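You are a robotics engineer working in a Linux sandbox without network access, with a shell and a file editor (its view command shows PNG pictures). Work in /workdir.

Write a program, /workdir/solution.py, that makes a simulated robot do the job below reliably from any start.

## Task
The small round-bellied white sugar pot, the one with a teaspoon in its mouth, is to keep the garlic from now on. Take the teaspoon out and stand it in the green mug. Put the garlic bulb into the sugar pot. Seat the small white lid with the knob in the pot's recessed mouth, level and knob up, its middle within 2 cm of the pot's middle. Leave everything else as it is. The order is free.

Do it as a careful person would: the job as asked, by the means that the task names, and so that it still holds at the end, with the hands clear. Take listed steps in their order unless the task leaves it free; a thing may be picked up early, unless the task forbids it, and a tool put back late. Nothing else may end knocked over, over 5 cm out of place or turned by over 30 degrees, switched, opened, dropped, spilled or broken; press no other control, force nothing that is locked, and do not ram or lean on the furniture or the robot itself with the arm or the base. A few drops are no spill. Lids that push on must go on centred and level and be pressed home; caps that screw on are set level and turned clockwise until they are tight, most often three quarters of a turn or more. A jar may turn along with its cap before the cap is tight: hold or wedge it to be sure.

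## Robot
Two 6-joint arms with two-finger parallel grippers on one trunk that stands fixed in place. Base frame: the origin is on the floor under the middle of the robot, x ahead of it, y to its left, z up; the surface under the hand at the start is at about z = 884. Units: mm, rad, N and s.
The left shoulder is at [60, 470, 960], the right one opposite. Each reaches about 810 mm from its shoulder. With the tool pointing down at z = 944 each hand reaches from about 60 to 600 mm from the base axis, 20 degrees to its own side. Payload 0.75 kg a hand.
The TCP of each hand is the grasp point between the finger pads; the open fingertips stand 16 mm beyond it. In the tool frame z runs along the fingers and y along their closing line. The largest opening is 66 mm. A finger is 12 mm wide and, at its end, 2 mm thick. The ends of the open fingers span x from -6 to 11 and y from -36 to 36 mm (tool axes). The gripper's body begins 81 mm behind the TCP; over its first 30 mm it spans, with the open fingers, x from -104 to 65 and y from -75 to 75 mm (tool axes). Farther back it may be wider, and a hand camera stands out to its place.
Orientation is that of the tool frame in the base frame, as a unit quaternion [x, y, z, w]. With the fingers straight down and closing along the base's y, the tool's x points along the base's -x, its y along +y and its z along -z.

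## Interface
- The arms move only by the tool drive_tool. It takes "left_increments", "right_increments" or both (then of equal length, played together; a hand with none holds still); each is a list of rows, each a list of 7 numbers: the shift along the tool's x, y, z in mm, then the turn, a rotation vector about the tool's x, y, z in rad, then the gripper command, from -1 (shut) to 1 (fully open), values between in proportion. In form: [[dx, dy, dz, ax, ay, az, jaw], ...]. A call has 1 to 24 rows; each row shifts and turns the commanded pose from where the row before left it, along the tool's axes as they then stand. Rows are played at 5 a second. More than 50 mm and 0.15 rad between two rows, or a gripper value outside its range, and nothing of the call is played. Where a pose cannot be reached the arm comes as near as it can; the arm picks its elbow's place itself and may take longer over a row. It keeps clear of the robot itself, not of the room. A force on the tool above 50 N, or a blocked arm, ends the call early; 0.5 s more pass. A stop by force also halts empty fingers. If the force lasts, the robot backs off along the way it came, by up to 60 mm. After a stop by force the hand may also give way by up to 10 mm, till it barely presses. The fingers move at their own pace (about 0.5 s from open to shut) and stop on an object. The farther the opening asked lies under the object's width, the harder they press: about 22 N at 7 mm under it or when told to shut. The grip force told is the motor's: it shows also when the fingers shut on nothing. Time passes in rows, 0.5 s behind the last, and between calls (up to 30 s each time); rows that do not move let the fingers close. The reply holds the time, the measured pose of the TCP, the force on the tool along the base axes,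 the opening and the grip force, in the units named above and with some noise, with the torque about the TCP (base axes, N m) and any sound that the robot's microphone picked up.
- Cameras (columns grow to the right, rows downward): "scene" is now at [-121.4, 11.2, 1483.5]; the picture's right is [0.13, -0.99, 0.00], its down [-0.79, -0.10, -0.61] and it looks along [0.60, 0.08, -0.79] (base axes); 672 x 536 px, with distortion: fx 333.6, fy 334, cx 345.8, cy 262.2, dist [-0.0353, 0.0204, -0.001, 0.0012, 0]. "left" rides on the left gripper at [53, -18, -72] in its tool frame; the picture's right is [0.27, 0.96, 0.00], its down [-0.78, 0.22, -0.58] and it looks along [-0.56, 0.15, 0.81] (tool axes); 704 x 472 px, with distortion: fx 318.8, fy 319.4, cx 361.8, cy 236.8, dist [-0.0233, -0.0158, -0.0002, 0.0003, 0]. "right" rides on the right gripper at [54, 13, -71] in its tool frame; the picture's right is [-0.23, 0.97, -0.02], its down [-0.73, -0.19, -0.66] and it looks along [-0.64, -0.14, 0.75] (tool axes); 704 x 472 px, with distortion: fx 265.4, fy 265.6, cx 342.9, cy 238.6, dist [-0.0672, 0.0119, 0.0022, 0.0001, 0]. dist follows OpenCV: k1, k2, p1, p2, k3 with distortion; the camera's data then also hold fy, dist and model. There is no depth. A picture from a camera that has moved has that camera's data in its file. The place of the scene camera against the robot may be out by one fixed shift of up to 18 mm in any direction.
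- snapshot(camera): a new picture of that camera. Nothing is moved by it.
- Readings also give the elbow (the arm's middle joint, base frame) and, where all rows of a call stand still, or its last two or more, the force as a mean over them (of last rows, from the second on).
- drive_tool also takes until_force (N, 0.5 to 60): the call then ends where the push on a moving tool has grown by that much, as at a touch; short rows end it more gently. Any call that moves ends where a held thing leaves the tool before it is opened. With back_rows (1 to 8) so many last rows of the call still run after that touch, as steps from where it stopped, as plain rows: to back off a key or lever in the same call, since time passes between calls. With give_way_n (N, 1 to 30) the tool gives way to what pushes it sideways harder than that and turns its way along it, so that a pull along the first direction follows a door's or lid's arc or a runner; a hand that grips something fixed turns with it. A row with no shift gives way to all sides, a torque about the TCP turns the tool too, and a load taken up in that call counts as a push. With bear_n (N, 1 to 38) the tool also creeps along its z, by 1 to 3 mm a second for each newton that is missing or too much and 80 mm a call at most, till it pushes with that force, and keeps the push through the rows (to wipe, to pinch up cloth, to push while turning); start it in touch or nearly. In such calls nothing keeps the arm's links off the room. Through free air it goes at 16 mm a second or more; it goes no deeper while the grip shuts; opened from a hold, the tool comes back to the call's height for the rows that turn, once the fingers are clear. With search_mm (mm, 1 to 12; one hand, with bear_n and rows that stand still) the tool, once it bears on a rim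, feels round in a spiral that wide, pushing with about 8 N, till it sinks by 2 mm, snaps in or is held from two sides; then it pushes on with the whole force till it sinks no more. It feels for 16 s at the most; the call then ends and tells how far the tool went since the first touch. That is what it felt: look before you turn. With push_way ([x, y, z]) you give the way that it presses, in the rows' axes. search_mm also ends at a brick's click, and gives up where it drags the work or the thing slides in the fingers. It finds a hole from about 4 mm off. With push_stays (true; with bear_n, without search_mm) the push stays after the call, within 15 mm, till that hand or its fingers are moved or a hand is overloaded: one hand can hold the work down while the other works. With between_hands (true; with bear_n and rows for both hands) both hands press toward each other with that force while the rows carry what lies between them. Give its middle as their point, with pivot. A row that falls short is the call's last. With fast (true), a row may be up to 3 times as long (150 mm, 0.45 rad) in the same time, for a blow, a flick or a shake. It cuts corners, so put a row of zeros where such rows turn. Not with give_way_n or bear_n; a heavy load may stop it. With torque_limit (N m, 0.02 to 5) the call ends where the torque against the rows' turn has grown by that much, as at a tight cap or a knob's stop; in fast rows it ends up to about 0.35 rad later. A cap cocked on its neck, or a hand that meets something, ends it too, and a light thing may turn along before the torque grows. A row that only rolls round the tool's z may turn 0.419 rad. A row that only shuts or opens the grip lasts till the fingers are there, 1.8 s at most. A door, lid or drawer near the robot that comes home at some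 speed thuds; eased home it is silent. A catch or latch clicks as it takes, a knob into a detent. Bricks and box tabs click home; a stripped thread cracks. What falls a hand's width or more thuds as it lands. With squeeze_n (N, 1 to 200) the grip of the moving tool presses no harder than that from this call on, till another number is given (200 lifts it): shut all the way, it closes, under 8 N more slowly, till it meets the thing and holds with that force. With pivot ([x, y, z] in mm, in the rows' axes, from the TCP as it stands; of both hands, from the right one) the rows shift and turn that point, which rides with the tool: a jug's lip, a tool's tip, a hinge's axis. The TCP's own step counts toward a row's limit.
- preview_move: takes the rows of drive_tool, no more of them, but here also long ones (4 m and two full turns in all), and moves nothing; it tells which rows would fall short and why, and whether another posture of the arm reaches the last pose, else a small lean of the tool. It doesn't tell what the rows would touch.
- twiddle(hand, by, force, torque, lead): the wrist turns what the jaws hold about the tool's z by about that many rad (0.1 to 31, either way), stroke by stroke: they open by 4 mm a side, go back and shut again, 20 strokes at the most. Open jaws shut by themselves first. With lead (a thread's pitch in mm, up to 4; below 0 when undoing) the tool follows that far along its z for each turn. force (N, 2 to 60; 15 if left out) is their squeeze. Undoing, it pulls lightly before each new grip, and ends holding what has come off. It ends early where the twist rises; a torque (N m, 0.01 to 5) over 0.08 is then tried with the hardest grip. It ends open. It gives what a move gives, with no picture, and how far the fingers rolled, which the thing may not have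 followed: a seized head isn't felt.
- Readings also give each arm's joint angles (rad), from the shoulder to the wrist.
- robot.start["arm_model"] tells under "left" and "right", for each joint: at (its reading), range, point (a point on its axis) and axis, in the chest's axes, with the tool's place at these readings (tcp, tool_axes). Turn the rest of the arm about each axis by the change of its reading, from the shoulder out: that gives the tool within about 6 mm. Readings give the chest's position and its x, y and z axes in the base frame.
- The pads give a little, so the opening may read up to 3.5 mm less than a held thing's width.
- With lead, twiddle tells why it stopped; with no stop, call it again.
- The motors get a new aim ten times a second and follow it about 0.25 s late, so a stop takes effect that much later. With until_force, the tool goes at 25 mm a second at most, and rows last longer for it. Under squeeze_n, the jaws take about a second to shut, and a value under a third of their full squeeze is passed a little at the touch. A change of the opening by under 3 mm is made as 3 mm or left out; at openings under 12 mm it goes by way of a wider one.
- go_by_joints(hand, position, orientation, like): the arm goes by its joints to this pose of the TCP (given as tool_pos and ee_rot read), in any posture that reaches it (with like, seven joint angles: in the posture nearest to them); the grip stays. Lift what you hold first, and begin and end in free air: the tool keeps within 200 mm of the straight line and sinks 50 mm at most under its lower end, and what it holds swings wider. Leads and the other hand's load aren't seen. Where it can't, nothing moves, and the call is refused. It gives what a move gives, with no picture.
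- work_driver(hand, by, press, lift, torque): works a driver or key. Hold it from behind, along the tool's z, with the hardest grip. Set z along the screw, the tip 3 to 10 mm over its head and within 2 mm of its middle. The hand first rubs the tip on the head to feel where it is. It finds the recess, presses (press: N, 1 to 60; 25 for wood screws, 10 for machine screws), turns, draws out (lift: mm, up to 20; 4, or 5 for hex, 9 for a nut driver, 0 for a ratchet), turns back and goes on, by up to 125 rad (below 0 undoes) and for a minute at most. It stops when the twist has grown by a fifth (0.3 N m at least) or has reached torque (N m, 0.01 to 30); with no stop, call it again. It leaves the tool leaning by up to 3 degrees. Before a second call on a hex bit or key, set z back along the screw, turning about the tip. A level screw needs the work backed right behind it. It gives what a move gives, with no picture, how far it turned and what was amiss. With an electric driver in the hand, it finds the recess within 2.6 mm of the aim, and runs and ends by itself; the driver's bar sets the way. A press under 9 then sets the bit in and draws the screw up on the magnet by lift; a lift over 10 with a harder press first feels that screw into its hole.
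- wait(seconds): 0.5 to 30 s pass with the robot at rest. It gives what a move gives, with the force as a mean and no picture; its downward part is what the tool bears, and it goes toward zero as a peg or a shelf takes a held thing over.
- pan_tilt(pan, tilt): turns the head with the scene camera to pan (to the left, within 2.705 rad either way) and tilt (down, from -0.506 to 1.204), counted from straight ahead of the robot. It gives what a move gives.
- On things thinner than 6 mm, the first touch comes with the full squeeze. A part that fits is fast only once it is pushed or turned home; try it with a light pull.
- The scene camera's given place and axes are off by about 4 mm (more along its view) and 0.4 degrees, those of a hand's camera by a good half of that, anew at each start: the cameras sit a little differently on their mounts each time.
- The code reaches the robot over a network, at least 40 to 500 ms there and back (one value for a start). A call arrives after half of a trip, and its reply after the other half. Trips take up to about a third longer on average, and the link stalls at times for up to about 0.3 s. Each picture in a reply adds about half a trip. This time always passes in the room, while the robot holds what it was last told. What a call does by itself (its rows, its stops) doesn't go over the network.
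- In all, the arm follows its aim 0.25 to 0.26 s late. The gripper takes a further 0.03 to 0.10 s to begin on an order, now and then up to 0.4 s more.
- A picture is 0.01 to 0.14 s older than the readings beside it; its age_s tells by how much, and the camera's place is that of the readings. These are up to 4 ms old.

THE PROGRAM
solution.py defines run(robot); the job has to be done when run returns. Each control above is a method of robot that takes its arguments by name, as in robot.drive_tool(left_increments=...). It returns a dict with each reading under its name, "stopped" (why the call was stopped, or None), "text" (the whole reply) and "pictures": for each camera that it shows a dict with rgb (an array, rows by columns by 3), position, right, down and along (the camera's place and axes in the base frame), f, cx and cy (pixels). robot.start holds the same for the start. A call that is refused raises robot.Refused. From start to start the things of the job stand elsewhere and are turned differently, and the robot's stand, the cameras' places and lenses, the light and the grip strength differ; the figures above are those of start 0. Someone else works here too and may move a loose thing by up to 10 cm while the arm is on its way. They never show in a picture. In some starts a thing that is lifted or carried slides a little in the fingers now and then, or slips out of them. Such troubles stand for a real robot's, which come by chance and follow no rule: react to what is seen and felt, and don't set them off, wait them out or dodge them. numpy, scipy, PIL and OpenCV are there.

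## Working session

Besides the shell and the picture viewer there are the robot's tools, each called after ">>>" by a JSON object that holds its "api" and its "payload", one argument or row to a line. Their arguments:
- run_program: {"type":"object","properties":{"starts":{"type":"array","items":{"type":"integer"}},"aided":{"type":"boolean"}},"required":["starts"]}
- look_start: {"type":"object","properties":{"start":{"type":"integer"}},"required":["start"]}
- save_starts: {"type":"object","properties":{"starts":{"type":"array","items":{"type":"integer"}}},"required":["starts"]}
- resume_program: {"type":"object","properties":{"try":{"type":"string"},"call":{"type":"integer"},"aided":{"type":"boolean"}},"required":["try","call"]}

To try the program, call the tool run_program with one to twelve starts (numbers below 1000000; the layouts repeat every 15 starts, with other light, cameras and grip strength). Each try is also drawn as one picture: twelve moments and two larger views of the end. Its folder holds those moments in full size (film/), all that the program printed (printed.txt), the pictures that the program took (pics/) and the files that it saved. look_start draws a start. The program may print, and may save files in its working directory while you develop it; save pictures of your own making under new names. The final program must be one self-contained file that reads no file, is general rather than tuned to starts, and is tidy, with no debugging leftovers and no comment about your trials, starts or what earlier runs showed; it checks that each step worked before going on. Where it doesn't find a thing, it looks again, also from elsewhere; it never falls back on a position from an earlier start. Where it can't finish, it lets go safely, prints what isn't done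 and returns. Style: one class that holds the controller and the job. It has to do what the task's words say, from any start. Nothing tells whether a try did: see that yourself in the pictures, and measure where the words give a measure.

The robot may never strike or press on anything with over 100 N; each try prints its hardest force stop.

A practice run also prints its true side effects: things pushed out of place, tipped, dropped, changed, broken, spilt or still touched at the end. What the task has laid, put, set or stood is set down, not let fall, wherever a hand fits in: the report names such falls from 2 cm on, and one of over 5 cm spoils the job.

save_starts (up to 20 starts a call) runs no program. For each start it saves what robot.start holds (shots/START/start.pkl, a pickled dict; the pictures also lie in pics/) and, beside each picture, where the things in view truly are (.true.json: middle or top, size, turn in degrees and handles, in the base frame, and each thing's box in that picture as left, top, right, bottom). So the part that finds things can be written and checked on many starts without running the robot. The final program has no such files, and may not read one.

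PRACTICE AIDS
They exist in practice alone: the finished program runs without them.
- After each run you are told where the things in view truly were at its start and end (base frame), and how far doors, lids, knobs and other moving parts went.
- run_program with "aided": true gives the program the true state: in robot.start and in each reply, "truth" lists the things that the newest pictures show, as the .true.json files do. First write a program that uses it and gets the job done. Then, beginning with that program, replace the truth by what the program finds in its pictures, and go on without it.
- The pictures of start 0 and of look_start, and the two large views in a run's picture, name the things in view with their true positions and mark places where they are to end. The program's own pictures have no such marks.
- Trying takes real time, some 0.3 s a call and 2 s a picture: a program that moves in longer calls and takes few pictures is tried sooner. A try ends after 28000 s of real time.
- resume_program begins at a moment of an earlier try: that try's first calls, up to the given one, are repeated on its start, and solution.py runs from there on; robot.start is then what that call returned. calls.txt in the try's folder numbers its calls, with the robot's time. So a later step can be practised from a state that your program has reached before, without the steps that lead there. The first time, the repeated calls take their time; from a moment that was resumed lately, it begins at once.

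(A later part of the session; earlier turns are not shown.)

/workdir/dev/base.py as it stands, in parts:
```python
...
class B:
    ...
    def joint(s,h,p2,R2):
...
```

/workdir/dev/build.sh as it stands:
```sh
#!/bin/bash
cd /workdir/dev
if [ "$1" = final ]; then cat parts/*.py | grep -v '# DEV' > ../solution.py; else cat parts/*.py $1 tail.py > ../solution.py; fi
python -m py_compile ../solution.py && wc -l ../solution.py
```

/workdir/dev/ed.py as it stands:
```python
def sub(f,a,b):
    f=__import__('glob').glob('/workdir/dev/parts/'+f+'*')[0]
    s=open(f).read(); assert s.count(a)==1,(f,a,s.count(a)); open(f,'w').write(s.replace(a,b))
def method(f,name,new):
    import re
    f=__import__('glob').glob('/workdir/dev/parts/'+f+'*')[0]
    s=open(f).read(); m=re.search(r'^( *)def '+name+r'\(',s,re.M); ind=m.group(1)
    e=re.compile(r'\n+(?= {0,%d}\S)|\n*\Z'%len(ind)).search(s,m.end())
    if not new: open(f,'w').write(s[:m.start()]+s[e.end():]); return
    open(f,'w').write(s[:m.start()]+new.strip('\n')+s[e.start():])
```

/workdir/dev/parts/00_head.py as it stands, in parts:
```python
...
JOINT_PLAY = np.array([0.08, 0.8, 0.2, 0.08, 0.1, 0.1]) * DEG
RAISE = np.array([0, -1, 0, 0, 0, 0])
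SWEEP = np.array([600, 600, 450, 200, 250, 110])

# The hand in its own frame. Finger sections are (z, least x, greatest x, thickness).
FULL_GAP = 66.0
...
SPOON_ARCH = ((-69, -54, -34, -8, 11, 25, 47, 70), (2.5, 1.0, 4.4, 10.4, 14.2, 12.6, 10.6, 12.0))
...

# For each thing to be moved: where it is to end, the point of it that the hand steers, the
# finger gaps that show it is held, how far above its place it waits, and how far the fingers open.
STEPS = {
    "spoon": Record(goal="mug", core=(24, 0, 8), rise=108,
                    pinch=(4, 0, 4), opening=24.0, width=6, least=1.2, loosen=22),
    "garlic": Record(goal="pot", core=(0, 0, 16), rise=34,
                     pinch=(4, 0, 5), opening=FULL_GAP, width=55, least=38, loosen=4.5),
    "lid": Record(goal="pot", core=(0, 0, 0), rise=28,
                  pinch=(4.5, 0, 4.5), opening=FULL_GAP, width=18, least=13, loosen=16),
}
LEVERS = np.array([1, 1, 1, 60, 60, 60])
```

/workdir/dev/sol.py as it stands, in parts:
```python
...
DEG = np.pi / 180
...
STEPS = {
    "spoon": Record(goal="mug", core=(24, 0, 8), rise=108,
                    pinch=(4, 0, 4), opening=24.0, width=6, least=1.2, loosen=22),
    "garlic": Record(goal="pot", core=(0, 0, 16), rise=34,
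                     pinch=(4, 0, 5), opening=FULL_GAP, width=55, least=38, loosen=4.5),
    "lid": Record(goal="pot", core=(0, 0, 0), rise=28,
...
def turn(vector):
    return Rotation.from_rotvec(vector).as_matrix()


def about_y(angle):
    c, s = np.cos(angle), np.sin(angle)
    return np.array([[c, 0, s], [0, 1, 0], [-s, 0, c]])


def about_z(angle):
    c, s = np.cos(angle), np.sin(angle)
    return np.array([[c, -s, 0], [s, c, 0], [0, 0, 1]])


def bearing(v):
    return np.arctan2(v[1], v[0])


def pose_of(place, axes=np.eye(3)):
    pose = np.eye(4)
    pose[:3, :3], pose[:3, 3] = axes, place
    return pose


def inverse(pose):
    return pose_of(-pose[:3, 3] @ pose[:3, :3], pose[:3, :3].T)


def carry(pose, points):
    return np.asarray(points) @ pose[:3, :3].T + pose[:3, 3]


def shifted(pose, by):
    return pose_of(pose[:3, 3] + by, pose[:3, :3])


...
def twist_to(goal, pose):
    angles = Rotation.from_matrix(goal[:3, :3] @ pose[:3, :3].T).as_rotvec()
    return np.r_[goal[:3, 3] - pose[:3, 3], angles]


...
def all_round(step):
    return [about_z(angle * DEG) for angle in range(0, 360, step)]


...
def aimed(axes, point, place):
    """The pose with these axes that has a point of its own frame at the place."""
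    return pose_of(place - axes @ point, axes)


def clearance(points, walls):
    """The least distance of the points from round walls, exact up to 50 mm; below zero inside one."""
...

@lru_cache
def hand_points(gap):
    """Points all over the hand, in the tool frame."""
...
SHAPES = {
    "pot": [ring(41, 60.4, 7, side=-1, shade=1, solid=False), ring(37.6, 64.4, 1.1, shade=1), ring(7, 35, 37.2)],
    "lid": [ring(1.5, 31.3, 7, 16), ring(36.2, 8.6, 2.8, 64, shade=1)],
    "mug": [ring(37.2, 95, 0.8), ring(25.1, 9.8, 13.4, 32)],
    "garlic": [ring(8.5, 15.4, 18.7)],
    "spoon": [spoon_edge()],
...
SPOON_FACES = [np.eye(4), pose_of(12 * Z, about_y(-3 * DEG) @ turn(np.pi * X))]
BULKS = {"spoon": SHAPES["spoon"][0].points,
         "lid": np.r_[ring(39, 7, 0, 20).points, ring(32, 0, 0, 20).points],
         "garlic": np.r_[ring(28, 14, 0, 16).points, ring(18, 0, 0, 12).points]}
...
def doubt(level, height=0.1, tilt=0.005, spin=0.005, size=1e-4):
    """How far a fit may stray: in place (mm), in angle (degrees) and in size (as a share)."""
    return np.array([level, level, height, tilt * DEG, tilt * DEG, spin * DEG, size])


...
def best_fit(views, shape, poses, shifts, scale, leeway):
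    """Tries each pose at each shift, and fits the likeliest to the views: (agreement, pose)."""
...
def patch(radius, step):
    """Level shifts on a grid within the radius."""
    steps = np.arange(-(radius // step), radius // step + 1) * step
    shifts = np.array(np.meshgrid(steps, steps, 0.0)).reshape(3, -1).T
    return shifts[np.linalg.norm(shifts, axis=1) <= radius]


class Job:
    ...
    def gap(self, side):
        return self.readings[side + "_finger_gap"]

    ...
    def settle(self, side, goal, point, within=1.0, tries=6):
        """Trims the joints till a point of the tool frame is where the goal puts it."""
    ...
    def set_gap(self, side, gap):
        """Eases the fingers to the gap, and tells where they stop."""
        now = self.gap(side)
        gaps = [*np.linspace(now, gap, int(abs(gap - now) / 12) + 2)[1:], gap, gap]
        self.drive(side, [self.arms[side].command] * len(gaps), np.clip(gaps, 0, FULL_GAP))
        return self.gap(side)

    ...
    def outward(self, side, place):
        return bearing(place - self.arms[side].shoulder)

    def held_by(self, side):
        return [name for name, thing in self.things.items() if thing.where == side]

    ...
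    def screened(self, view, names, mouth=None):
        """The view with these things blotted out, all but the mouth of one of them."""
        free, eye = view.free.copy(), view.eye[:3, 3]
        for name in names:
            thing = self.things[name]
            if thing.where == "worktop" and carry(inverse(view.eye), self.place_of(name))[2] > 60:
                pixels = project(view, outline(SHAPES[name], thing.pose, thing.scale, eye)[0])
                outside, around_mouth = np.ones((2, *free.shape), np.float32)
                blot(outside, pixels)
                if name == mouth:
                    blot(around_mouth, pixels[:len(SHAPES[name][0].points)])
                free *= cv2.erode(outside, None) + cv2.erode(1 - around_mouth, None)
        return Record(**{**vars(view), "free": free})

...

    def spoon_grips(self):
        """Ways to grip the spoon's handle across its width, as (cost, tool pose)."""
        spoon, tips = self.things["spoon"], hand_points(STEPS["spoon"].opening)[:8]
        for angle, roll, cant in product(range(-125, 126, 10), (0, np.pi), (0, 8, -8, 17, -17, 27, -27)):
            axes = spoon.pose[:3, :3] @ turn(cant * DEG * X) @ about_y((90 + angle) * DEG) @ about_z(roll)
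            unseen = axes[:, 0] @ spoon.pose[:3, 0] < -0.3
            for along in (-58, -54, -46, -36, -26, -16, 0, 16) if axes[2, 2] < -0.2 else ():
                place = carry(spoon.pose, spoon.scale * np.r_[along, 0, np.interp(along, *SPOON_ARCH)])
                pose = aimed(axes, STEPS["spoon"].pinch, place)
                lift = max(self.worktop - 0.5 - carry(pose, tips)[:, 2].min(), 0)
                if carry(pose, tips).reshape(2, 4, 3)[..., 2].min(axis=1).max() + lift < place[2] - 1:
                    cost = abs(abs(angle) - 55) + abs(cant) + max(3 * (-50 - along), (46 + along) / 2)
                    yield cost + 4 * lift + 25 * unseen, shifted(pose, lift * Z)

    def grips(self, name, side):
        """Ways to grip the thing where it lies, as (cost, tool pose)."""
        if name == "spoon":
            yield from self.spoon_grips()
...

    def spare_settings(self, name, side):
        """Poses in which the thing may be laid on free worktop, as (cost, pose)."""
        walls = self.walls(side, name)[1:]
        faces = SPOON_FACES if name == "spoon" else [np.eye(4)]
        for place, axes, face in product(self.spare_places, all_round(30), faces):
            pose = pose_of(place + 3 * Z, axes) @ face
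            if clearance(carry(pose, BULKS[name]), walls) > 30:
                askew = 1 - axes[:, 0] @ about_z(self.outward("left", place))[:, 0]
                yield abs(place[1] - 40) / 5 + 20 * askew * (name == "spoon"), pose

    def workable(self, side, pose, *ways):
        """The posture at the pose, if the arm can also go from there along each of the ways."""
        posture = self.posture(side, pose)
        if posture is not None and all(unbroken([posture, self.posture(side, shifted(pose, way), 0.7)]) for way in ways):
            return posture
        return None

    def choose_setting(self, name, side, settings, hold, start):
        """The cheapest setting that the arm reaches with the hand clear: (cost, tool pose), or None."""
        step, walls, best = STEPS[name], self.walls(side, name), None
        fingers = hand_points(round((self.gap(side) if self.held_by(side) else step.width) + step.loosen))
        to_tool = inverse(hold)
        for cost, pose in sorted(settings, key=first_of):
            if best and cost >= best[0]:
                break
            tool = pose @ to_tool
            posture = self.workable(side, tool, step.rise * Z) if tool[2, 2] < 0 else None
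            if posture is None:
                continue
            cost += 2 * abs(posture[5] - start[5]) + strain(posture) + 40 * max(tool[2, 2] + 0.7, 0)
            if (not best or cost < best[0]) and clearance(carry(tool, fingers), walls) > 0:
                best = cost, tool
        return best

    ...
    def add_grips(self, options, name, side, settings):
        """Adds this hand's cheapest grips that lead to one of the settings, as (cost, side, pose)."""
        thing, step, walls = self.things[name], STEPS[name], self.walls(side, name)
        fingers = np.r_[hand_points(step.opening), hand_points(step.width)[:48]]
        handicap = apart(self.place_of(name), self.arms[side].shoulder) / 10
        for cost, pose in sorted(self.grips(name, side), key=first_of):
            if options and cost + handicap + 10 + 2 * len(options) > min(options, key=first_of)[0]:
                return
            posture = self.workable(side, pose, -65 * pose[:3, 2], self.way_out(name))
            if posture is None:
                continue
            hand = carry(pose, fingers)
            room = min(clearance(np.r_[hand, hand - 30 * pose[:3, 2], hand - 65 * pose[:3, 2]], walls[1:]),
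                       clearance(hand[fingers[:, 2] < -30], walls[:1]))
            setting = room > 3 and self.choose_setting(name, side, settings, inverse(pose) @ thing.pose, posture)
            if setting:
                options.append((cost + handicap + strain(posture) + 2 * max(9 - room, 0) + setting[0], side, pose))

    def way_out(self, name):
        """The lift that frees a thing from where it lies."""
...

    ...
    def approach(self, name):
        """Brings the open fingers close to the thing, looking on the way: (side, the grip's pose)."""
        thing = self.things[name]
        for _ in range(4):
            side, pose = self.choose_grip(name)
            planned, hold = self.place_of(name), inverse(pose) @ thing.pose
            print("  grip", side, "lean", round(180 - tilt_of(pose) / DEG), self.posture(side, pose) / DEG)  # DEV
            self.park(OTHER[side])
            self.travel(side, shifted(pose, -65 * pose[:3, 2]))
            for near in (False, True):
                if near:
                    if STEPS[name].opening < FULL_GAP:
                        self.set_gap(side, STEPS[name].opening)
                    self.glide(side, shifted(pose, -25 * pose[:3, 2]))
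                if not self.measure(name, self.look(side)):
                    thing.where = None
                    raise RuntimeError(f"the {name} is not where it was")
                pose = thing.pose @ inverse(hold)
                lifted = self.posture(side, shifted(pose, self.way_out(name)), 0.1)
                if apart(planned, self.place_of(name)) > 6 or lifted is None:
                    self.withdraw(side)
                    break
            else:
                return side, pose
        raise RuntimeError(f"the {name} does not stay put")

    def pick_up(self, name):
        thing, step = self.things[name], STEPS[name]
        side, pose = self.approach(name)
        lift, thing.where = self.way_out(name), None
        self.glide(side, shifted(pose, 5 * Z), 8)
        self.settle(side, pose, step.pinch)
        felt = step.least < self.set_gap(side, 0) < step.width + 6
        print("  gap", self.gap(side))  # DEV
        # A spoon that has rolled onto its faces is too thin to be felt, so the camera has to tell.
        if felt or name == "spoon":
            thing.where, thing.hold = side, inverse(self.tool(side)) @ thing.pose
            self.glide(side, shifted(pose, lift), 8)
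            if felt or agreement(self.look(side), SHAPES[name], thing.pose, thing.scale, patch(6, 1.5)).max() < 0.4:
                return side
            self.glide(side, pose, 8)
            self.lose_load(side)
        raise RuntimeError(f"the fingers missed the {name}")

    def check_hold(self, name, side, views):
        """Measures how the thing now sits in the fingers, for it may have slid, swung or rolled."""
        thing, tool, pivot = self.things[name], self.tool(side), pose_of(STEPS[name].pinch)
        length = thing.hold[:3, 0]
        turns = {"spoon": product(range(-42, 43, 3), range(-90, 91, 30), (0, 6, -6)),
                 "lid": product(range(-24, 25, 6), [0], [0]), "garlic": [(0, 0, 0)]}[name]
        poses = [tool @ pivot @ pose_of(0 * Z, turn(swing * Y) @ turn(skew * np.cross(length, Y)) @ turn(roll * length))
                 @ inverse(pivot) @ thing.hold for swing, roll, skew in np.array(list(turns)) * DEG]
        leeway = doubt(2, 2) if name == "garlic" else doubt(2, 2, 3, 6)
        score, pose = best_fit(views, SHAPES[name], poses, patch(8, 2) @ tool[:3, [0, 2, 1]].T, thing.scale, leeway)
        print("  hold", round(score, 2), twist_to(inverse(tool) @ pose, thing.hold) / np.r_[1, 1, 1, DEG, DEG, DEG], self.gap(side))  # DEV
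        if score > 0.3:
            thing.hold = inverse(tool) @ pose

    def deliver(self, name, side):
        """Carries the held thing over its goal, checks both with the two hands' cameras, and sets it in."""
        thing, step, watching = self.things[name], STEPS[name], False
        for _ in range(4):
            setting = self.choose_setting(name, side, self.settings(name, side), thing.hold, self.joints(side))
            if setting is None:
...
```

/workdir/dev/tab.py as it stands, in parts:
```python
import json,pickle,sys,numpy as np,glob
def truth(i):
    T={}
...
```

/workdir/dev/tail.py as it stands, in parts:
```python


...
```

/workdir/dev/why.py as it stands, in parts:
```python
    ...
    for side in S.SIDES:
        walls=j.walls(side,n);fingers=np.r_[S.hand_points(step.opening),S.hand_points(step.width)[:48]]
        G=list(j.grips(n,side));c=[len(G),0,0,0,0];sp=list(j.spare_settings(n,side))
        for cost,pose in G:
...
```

```bash
cd /workdir; python dev/sm.py 018 | grep -v "recognise spoon .*mug\|^   low" | cut -c1-170; grep -h "open pot" runs/018*/out.txt | sed 's/.*open pot//'
```

```text
## 018_start60
   recognise spoon [worktop 0.12 pot 0.23 rim 0.66] [384.53  25.67  61.68] tilt 4.0
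   hold 0.63 [-3.66 -4.43 -1.84 24.47 -1.42  9.18] 7.9
   hold 0.67 [  1.1    6.36   1.43 -32.61   7.1  -13.4 ] 7.9
   hold 0.62 [ 0.33 -0.16 -1.72  3.78 -5.26  3.53] 7.9
   hold 0.44 [0.08 0.28 2.2  0.   0.   0.  ] 54.1
   recognise garlic [worktop -0.0 worktop -0.0 pot 0.58] [389.42  28.54  10.3 ] tilt 0.0
   recognise lid [worktop -0.03 pot 0.82] [387.21  25.11  57.88] tilt 1.2
   Done.
   end [('c bulb', [0, -1, 33], 0), ('wl lid', [0, -2, 75], 2)] spoon 65.0 t 318.3
## 018_start61
   measure pot left [431.41 -47.42 926.22] [-3.36  6.1 ] 0.49
   measure pot left [433.57 -46.59 926.23] [-1.89  6.8 ] 0.53
   recognise spoon [worktop 0.07 pot 0.26 rim 0.66] [431.7  -47.35  64.43] tilt 2.8
   hold 0.66 [-1.76 -0.47  1.3   3.53  2.02  1.86] 8.4
   recognise garlic [worktop -0.0 worktop -0.0 pot 0.65] [430.8  -42.09  13.19] tilt 0.0
   measure lid right [ 449.85 -191.37  926.22] [-78.64 -13.57] 0.86
   recognise lid [worktop -0.01 pot 0.76] [430.71 -47.07  60.72] tilt 3.1
   Done.
   end [('c bulb', [-1, 3, 35], 0), ('wl lid', [0, 1, 79], 2)] spoon 66.0 t 291.1
## 018_start62
   measure lid right [ 524.23 -196.73  924.44] [-2.97 61.37] 0.78
   recognise spoon [worktop 0.08 pot 0.3 rim 0.64] [480.75 -40.    64.76] tilt 2.2
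   hold 0.72 [ 0.48 -0.37  0.67 -0.43  4.33 -0.86] 8.6
   hold 0.42 [ 1.19  0.3   0.44  0.   -0.    0.  ] 57.3
   recognise garlic [worktop -0.0 worktop -0.0 pot 0.64] [484.29 -38.57  11.85] tilt 0.0
   recognise lid [worktop -0.02 pot 0.8] [480.84 -40.15  60.49] tilt 3.1
   Done.
   end [('c bulb', [3, -1, 35], 0), ('wl lid', [-1, 0, 79], 2)] spoon 71.0 t 259.9
## 018_start63
   recognise spoon [worktop 0.09 pot 0.23 rim 0.7] [485.07 -80.8   62.61] tilt 2.4
   hold 0.63 [ 4.71  0.85  3.26 -1.57 -2.9   1.2 ] 7.7
   recognise garlic [worktop -0.0 worktop -0.0 pot 0.58] [487.12 -79.66  11.69] tilt 0.0
   recognise lid [worktop -0.03 pot 0.82] [484.29 -82.13  59.21] tilt 2.2
   Done.
   end [('c bulb', [2, -2, 34], 0), ('wl lid', [0, -1, 77], 2)] spoon 64.0 t 294.4
## 018_start64
   recognise spoon [worktop 0.11 pot 0.32 rim 0.65] [388.67 -30.14  63.21] tilt 3.8
   recognise garlic [worktop -0.0 worktop -0.0 pot 0.63] [388.62 -24.11  12.74] tilt 0.0
   recognise lid [worktop -0.02 pot 0.8] [389.31 -28.81  59.17] tilt 3.8
   Done.
   end [('c bulb', [0, 3, 33], 0), ('wl lid', [1, 1, 77], 2)] spoon 64.0 t 258.9
## 018_start65
   recognise spoon [worktop 0.11 pot 0.35 rim 0.7] [478.7   49.49  63.65] tilt 4.5
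   hold 0.66 [-3.06 -0.44  3.19 -4.45 -3.09 -2.61] 8.2
   recognise garlic [worktop -0.0 worktop -0.0 pot 0.58] [475.27  54.69  11.77] tilt 0.0
   recognise lid [worktop -0.02 pot 0.76] [479.09  48.35  59.05] tilt 1.8
   Done.
   end [('c bulb', [-4, 0, 33], 0), ('wl lid', [0, 0, 77], 2)] spoon 64.0 t 279.6
## 018_start66
   recognise spoon [worktop 0.12 pot 0.29 rim 0.65] [439.27 -24.5   61.46] tilt 2.8
   hold 0.5 [-1.13  0.43  5.19 -0.27  3.99 -0.14] 5.4
   hold 0.5 [ 0.73 -0.06 -2.16 -0.55 -6.06 -0.79] 5.4
   recognise garlic [worktop -0.0 worktop -0.0 pot 0.49] [439.1  -20.36  14.7 ] tilt 0.0
   recognise lid [worktop -0.03 pot 0.82] [438.09 -24.81  57.8 ] tilt 2.1
   Done.
   end [('c bulb', [-1, 2, 33], 0), ('wl lid', [-1, 0, 75], 2)] spoon 63.0 t 291.2
## 018_start67
   recognise spoon [worktop 0.07 pot 0.26 rim 0.61] [458.7   40.77  57.92] tilt 5.0
   hold 0.6 [ 6.07 -0.13 -4.19 -1.12 -0.65 -0.76] 5.0
   hold 0.61 [-2.97  0.11  4.    0.72 -0.55 -0.47] 5.0
   hold 0.63 [-3.82 -5.23 -1.45 33.95 -1.13  3.54] 5.0
   hold 0.65 [  3.53   5.25   3.01 -31.01   2.17  -2.36] 5.0
   Starting over with the spoon: the spoon does not come over the mug
   recognise spoon [worktop 0.19 pot 0.4 rim 0.68] [458.49  42.24  59.58] tilt 1.6
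   hold 0.57 [-0.67 -1.44 -3.21  2.77  0.57  4.33] 7.4
   recognise garlic [worktop -0.0 worktop -0.0 pot 0.57] [458.14  42.55  12.45] tilt 0.0
   recognise lid [worktop -0.03 pot 0.82] [458.66  40.55  57.73] tilt 1.0
   Done.
   end [('c bulb', [-1, 1, 33], 0), ('wl lid', [-1, -1, 75], 2)] spoon 63.0 t 439.3
 0.3839983417756258 0.8158666451772053
 0.4192606696376094 0.7613262176513672
 0.42440997968123856 0.804678249359131
 0.46560414632161456 0.8242421627044677
 0.38257913855774034 0.8028687477111817
 0.3746167631874308 0.7590164184570313
 0.42987338541466147 0.8205157279968261
 0.4022482500206425 0.8212887287139893
```

```bash
cd /workdir; grep -H "Starting over\|Giving" runs/*/out.txt | sed 's/\[[0-9]* [a-z]*\] //g; s/runs\///; s/\/out.txt//' | grep -v "^017" | cut -c1-170
```

```text
013_start4:Starting over with the spoon: the left arm stopped: stopped in row 6 (left hand): the held thing left the tool; the commanded pose is now the measured one
013_start4:Starting over with the spoon: no grip reaches the spoon
013_start4:Starting over with the spoon: no grip reaches the spoon
013_start4:Starting over with the spoon: no grip reaches the spoon
013_start4:Starting over with the spoon: no grip reaches the spoon
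013_start4:Starting over with the spoon: no grip reaches the spoon
013_start4:Starting over with the spoon: no grip reaches the spoon
013_start4:Starting over with the spoon: no grip reaches the spoon
013_start4:Giving up: the spoon would not go into the mug
014_start4:Starting over with the lid: the right arm stopped: stopped in row 3 (right hand): the held thing left the tool; the commanded pose is now the measured one
014_start4:Starting over with the lid: the right arm stopped: stopped in row 10 (right hand): the held thing left the tool; the commanded pose is now the measured one
014_start4:Starting over with the lid: the right arm stopped: stopped in row 8 (right hand): the held thing left the tool; the commanded pose is now the measured one
014_start4:Starting over with the lid: the right arm stopped: stopped in row 9 (right hand): the held thing left the tool; the commanded pose is now the measured one
014_start5:Starting over with the lid: the right arm stopped: stopped in row 1 (right hand): the held thing left the tool; the commanded pose is now the measured one
014_start5:Starting over with the lid: this grip cannot bring the lid to the pot
014_start5:Starting over with the lid: the right arm stopped: stopped in row 1 (right hand): the held thing left the tool; the commanded pose is now the measured one
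014_start5:Starting over with the lid: no grip reaches the lid
014_start5:Starting over with the lid: no grip reaches the lid
014_start5:Starting over with the lid: no grip reaches the lid
014_start5:Starting over with the lid: no grip reaches the lid
014_start5:Starting over with the lid: no grip reaches the lid
014_start5:Giving up: the lid would not go into the pot
018_start67:Starting over with the spoon: the spoon does not come over the mug
```

```bash
cd /workdir/dev; python - <<'E'
from ed import *
method('60','check_hold','''
    def check_hold(self, name, side, views):
        """Measures how the thing now sits in the fingers, for it may have slid, swung or rolled."""
        thing, tool, pivot = self.things[name], self.tool(side), pose_of(STEPS[name].pinch)
        length, shifts = thing.hold[:3, 0], patch(8, 2) @ tool[:3, [0, 2, 1]].T
        swings = {"spoon": range(-42, 43, 3), "lid": range(-24, 25, 6), "garlic": [0]}[name]
        leeway = doubt(2, 2) if name == "garlic" else doubt(2, 2, 3, 6)
        to_beat, held = 0.3, thing.hold
        for rolls, skews in [((0,), (0,)), ((-90, -60, -30, 0, 30, 60, 90), (-6, 0, 6))][:1 + (name == "spoon")]:
            turns = [turn(swing * DEG * Y) @ turn(skew * DEG * np.cross(length, Y)) @ turn(roll * DEG * length)
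                     for swing, skew, roll in product(swings, skews, rolls)]
            poses = [tool @ pivot @ pose_of(0 * Z, axes) @ inverse(pivot) @ held for axes in turns]
            score, pose = best_fit(views, SHAPES[name], poses, shifts, thing.scale, leeway)
            print("  hold", round(score, 2), twist_to(inverse(tool) @ pose, held) / np.r_[1, 1, 1, DEG, DEG, DEG], self.gap(side))  # DEV
            if score > to_beat:
                thing.hold, to_beat = inverse(tool) @ pose, score + 0.08
            if score > 0.52:
                return
''')
E
grep -h "hold" /workdir/runs/016*/out.txt | sed 's/.*hold//' | awk '$NF<10' | cut -c1-80
```

```text
 0.73 [-0.82 -0.13  0.63  2.    0.97  1.05] 6.6
 0.64 [-2.12 -0.35 -1.95  0.52  0.76 -0.88] 6.8
 0.68 [-1.99 -0.51 -2.61  0.89 -0.6  -0.28] 6.9
 0.68 [-2.2  -0.36 -1.36  0.5   2.18 -0.73] 5.9
 0.57 [-2.08 -0.45 -3.08  6.44  1.    2.7 ] 7.9
 0.69 [-5.3  -0.52 -3.   -0.33 -0.32 -1.05] 6.5
 0.63 [-8.08  0.71 -1.68  1.44  1.3  -0.21] 6.3
 0.66 [-1.61  0.89  0.32 -1.28  1.48 -0.42] 5.4
```

```bash
cd /workdir/dev; cp -r parts parts.bak1; python - <<'E'
from ed import *
method('60','spoon_grips','''
    def spoon_grips(self):
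        """Ways to grip the spoon across its width, best by the handle, as (cost, tool pose)."""
        spoon = self.things["spoon"]
        for angle, roll, cant in product(range(-125, 126, 10), (0, np.pi), (0, 8, -8, 17, -17, 27, -27)):
            axes = spoon.pose[:3, :3] @ turn(cant * DEG * X) @ about_y((90 + angle) * DEG) @ about_z(roll)
            unseen = axes[:, 0] @ spoon.pose[:3, 0] < -0.3
            for along in (-58, -54, -46, -36, -26, -16, 0, 16, 46) if axes[2, 2] < -0.2 else ():
                place = carry(spoon.pose, spoon.scale * np.r_[along, 0, np.interp(along, *SPOON_ARCH)])
                pose = aimed(axes, STEPS["spoon"].pinch, place)
                tips = carry(pose, hand_points(jaws("spoon", inverse(pose) @ spoon.pose).opening)[:8])
                lower, higher = sorted(tips[:, 2].reshape(2, 4).min(axis=1))
                lift = max(self.worktop - 0.5 - lower, 0)
                if higher + lift < place[2] - 1:
                    cost = abs(abs(angle) - 55) + abs(cant) + max(3 * (-50 - along), (46 + along) / 2)
                    yield cost + 4 * lift + 25 * unseen, shifted(pose, lift * Z)
''')
sub('10','''@lru_cache
def hand_points''','''def jaws(name, hold):
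    """The finger gaps for a thing that is held so."""
    by_bowl = name == "spoon" and carry(inverse(hold), STEPS[name].pinch)[0] > 32
    return JAWS["bowl" if by_bowl else name]


@lru_cache
def hand_points''')
s=open('parts/00_head.py').read()
i=s.index('# For each thing to be moved')
s=s[:i]+'''# For each thing to be moved: where it is to end, the point of it that the hand steers,
# how far above its goal it waits to be checked, and the point of the hand that pinches it.
STEPS = {"spoon": Record(goal="mug", core=(24, 0, 8), rise=108, pinch=(4, 0, 4)),
         "garlic": Record(goal="pot", core=(0, 0, 16), rise=34, pinch=(4, 0, 5)),
         "lid": Record(goal="pot", core=(0, 0, 0), rise=28, pinch=(4.5, 0, 4.5))}

# Finger gaps for each thing and for the spoon's bowl: on the way to it, when it is held,
# the least that shows it is held, and how much wider they go to let go of it.
JAWS = {"spoon": Record(opening=24.0, width=6, least=1.2, loosen=22),
        "bowl": Record(opening=42.0, width=26, least=15, loosen=12),
        "garlic": Record(opening=FULL_GAP, width=55, least=38, loosen=4.5),
        "lid": Record(opening=FULL_GAP, width=18, least=13, loosen=16)}
'''
s=s.replace('''RAISE = np.array([0, -1, 0, 0, 0, 0])
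SWEEP = np.array([600, 600, 450, 200, 250, 110])
''','''# The joint motion that raises the hand, and how far the hand sweeps for each radian of each joint.
RAISE = np.array([0, -1, 0, 0, 0, 0])
SWEEP = np.array([600, 600, 450, 200, 250, 110])
# Weights that make a shift and a turn of the hand comparable.
LEVERS = np.array([1, 1, 1, 60, 60, 60])
''')
open('parts/00_head.py','w').write(s)
sub('60','''        step, walls, best = STEPS[name], self.walls(side, name), None
        fingers = hand_points(round((self.gap(side) if self.held_by(side) else step.width) + step.loosen))
''','''        gaps, walls, best = jaws(name, hold), self.walls(side, name), None
        fingers = hand_points(round((self.gap(side) if self.held_by(side) else gaps.width) + gaps.loosen))
''')
sub('60','''            posture = self.workable(side, tool, step.rise * Z) if tool[2, 2] < 0 else None''','''            posture = self.workable(side, tool, STEPS[name].rise * Z) if tool[2, 2] < 0 else None''')
sub('60','''        thing, step, walls = self.things[name], STEPS[name], self.walls(side, name)
        fingers = np.r_[hand_points(step.opening), hand_points(step.width)[:48]]
''','''        thing, walls = self.things[name], self.walls(side, name)
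''')
sub('60','''            hand = carry(pose, fingers)
''','''            hold = inverse(pose) @ thing.pose
            fingers = np.r_[hand_points(jaws(name, hold).opening), hand_points(jaws(name, hold).width)[:48]]
            hand = carry(pose, fingers)
''')
sub('60','settings, inverse(pose) @ thing.pose, posture)','settings, hold, posture)')
sub('60','''                    if STEPS[name].opening < FULL_GAP:
                        self.set_gap(side, STEPS[name].opening)
''','''                    if jaws(name, hold).opening < FULL_GAP:
                        self.set_gap(side, jaws(name, hold).opening)
''')
sub('60','''        thing, step = self.things[name], STEPS[name]
        side, pose = self.approach(name)
        lift, thing.where = self.way_out(name), None
''','''        thing = self.things[name]
        side, pose = self.approach(name)
        gaps, lift = jaws(name, inverse(pose) @ thing.pose), self.way_out(name)
        thing.where = None
''')
sub('60','''        self.settle(side, pose, step.pinch)
        felt = step.least < self.set_gap(side, 0) < step.width + 6''','''        self.settle(side, pose, STEPS[name].pinch)
        felt = gaps.least < self.set_gap(side, 0) < gaps.width + 6''')
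method('60','spare_settings','''
    def spare_settings(self, name, side):
        """Poses in which the thing may be laid on free worktop, as (cost, pose)."""
        walls = self.walls(side, name)[1:]
        faces = SPOON_FACES if name == "spoon" else [np.eye(4)]
        for place, axes, face in product(self.spare_places, all_round(20), faces):
            pose = pose_of(place + 3 * Z, axes) @ face
            room = clearance(carry(pose, BULKS[name]), walls)
            if room > 12:
                askew = 1 - axes[:, 0] @ about_z(self.outward("left", place))[:, 0]
                yield abs(place[1] - 40) / 5 + 20 * askew * (name == "spoon") + 1.5 * (50 - room), pose
''')
E
sed -i 's/step.opening/S.JAWS[n].opening/; s/step.width/S.JAWS[n].width/' why.py
./build.sh; (timeout 550 python mc.py 30 flat > mc1.txt &  timeout 550 python mc.py 30 rim pot > mc2.txt; wait); cat mc1.txt mc2.txt
```

```text
1436 ../solution.py
flat indirect 12 none [(2, [89, 45], 168), (5, [34, 80], -33), (9, [45, 158], 130), (12, [41, 103], 161), (17, [35, 67], -26), (27, [51, 97], -148)] time 0.4 1.2
rim indirect 6 none [] time 0.5 1.8
pot indirect 1 none [(16, [-27, -12], 24)] time 0.7 6.3
```

```bash
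cd /workdir/dev; python - <<'E'
from ed import *
method('60','spare_settings','''
    def spare_settings(self, name, side):
        """Poses in which the thing may be laid on free worktop, as (cost, pose)."""
        walls = self.walls(side, name)[1:]
        faces, heights = (SPOON_FACES, (3, 12)) if name == "spoon" else ([np.eye(4)], (3,))
        for place, axes, face in product(self.spare_places, all_round(20), faces):
            pose = pose_of(place, axes) @ face
            room = clearance(carry(pose, BULKS[name]), walls)
            askew = (name == "spoon") * (1 - np.cos(bearing(axes[:, 0]) - self.outward("left", place)))
            for height in heights if room > 12 else ():
                yield abs(place[1] - 40) / 5 + 20 * askew + 1.5 * (50 - room) + 2 * height, shifted(pose, height * Z)
''')
E
./build.sh; (timeout 550 python mc.py 30 flat pot > mc1.txt &  timeout 550 python plan_t.py > mc2.txt; wait); cat mc1.txt mc2.txt
```

```text
1436 ../solution.py
flat indirect 12 none [(2, [89, 45], 168), (5, [34, 80], -33), (9, [45, 158], 130), (12, [41, 103], 161), (17, [35, 67], -26), (27, [51, 97], -148)] time 0.4 1.3
pot indirect 2 none [] time 0.6 2.9
0 spoon l 35>35 z70 q6 134>2 | garlic l 25>25 z56 q6 155>165 | lid r 25>25 z61 q6 -157>-164 0.3
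1 spoon l 35>35 z70 q6 149>1 | garlic l 30>30 z56 q6 155>162 | lid r 25>25 z61 q6 -162>-163 0.6
2 spoon l 36>75 z78 q6 109>89 | garlic l 25>35 z58 q6 163>165 | lid r 25>25 z61 q6 -161>-169 0.6
3 spoon l 35>41 z73 q6 143>8 | garlic l 35>45 z58 q6 -155>-168 | lid r 25>25 z61 q6 -160>-166 0.8
4 spoon l 35>35 z70 q6 118>-1 | garlic l 25>25 z56 q6 -157>-170 | lid r 25>25 z61 q6 -156>-163 0.6
5 spoon l 25>45 z70 q6 114>19 | garlic l 25>25 z56 q6 157>165 | lid r 30>33 z62 q6 -158>-169 0.3
6 spoon l 36>35 z70 q6 123>93 | garlic l 25>25 z56 q6 -155>-170 | lid r 25>25 z61 q6 -156>-170 0.6
7 spoon l 35>35 z70 q6 113>94 | garlic l 25>25 z56 q6 156>167 | lid r 30>30 z61 q6 -157>-164 0.3
8 spoon l 35>35 z70 q6 137>-0 | garlic l 25>25 z56 q6 158>165 | lid r 25>25 z61 q6 -158>-169 0.5
9 spoon l 35>35 z70 q6 123>8 | garlic l 25>25 z56 q6 -160>-163 | lid r 25>25 z61 q6 -160>-167 0.4
10 spoon l 35>35 z70 q6 115>3 | garlic l 25>25 z56 q6 -157>-163 | lid r 25>25 z61 q6 -162>-167 0.3
11 spoon l 35>35 z70 q6 115>118 | garlic l 25>25 z56 q6 159>170 | lid r 25>25 z61 q6 -158>-166 0.6
12 spoon l 35>35 z70 q6 145>11 | garlic l 30>30 z56 q6 155>162 | lid r 35>35 z61 q6 -157>-163 0.4
13 spoon l 35>35 z70 q6 129>6 | garlic l 30>30 z56 q6 155>163 | lid r 25>25 z61 q6 -157>-164 0.5
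14 spoon l 35>41 z73 q6 123>0 | garlic l 30>30 z56 q6 156>169 | lid r 25>25 z61 q6 -160>-169 0.7
```

```bash
cd /workdir/dev; sed -i "s/^DROPS = .*/DROPS = {'spoon': 1, 'garlic': 2, 'lid': 1}/" x3.py; ./build.sh x3.py
```

```text
1463 ../solution.py
```

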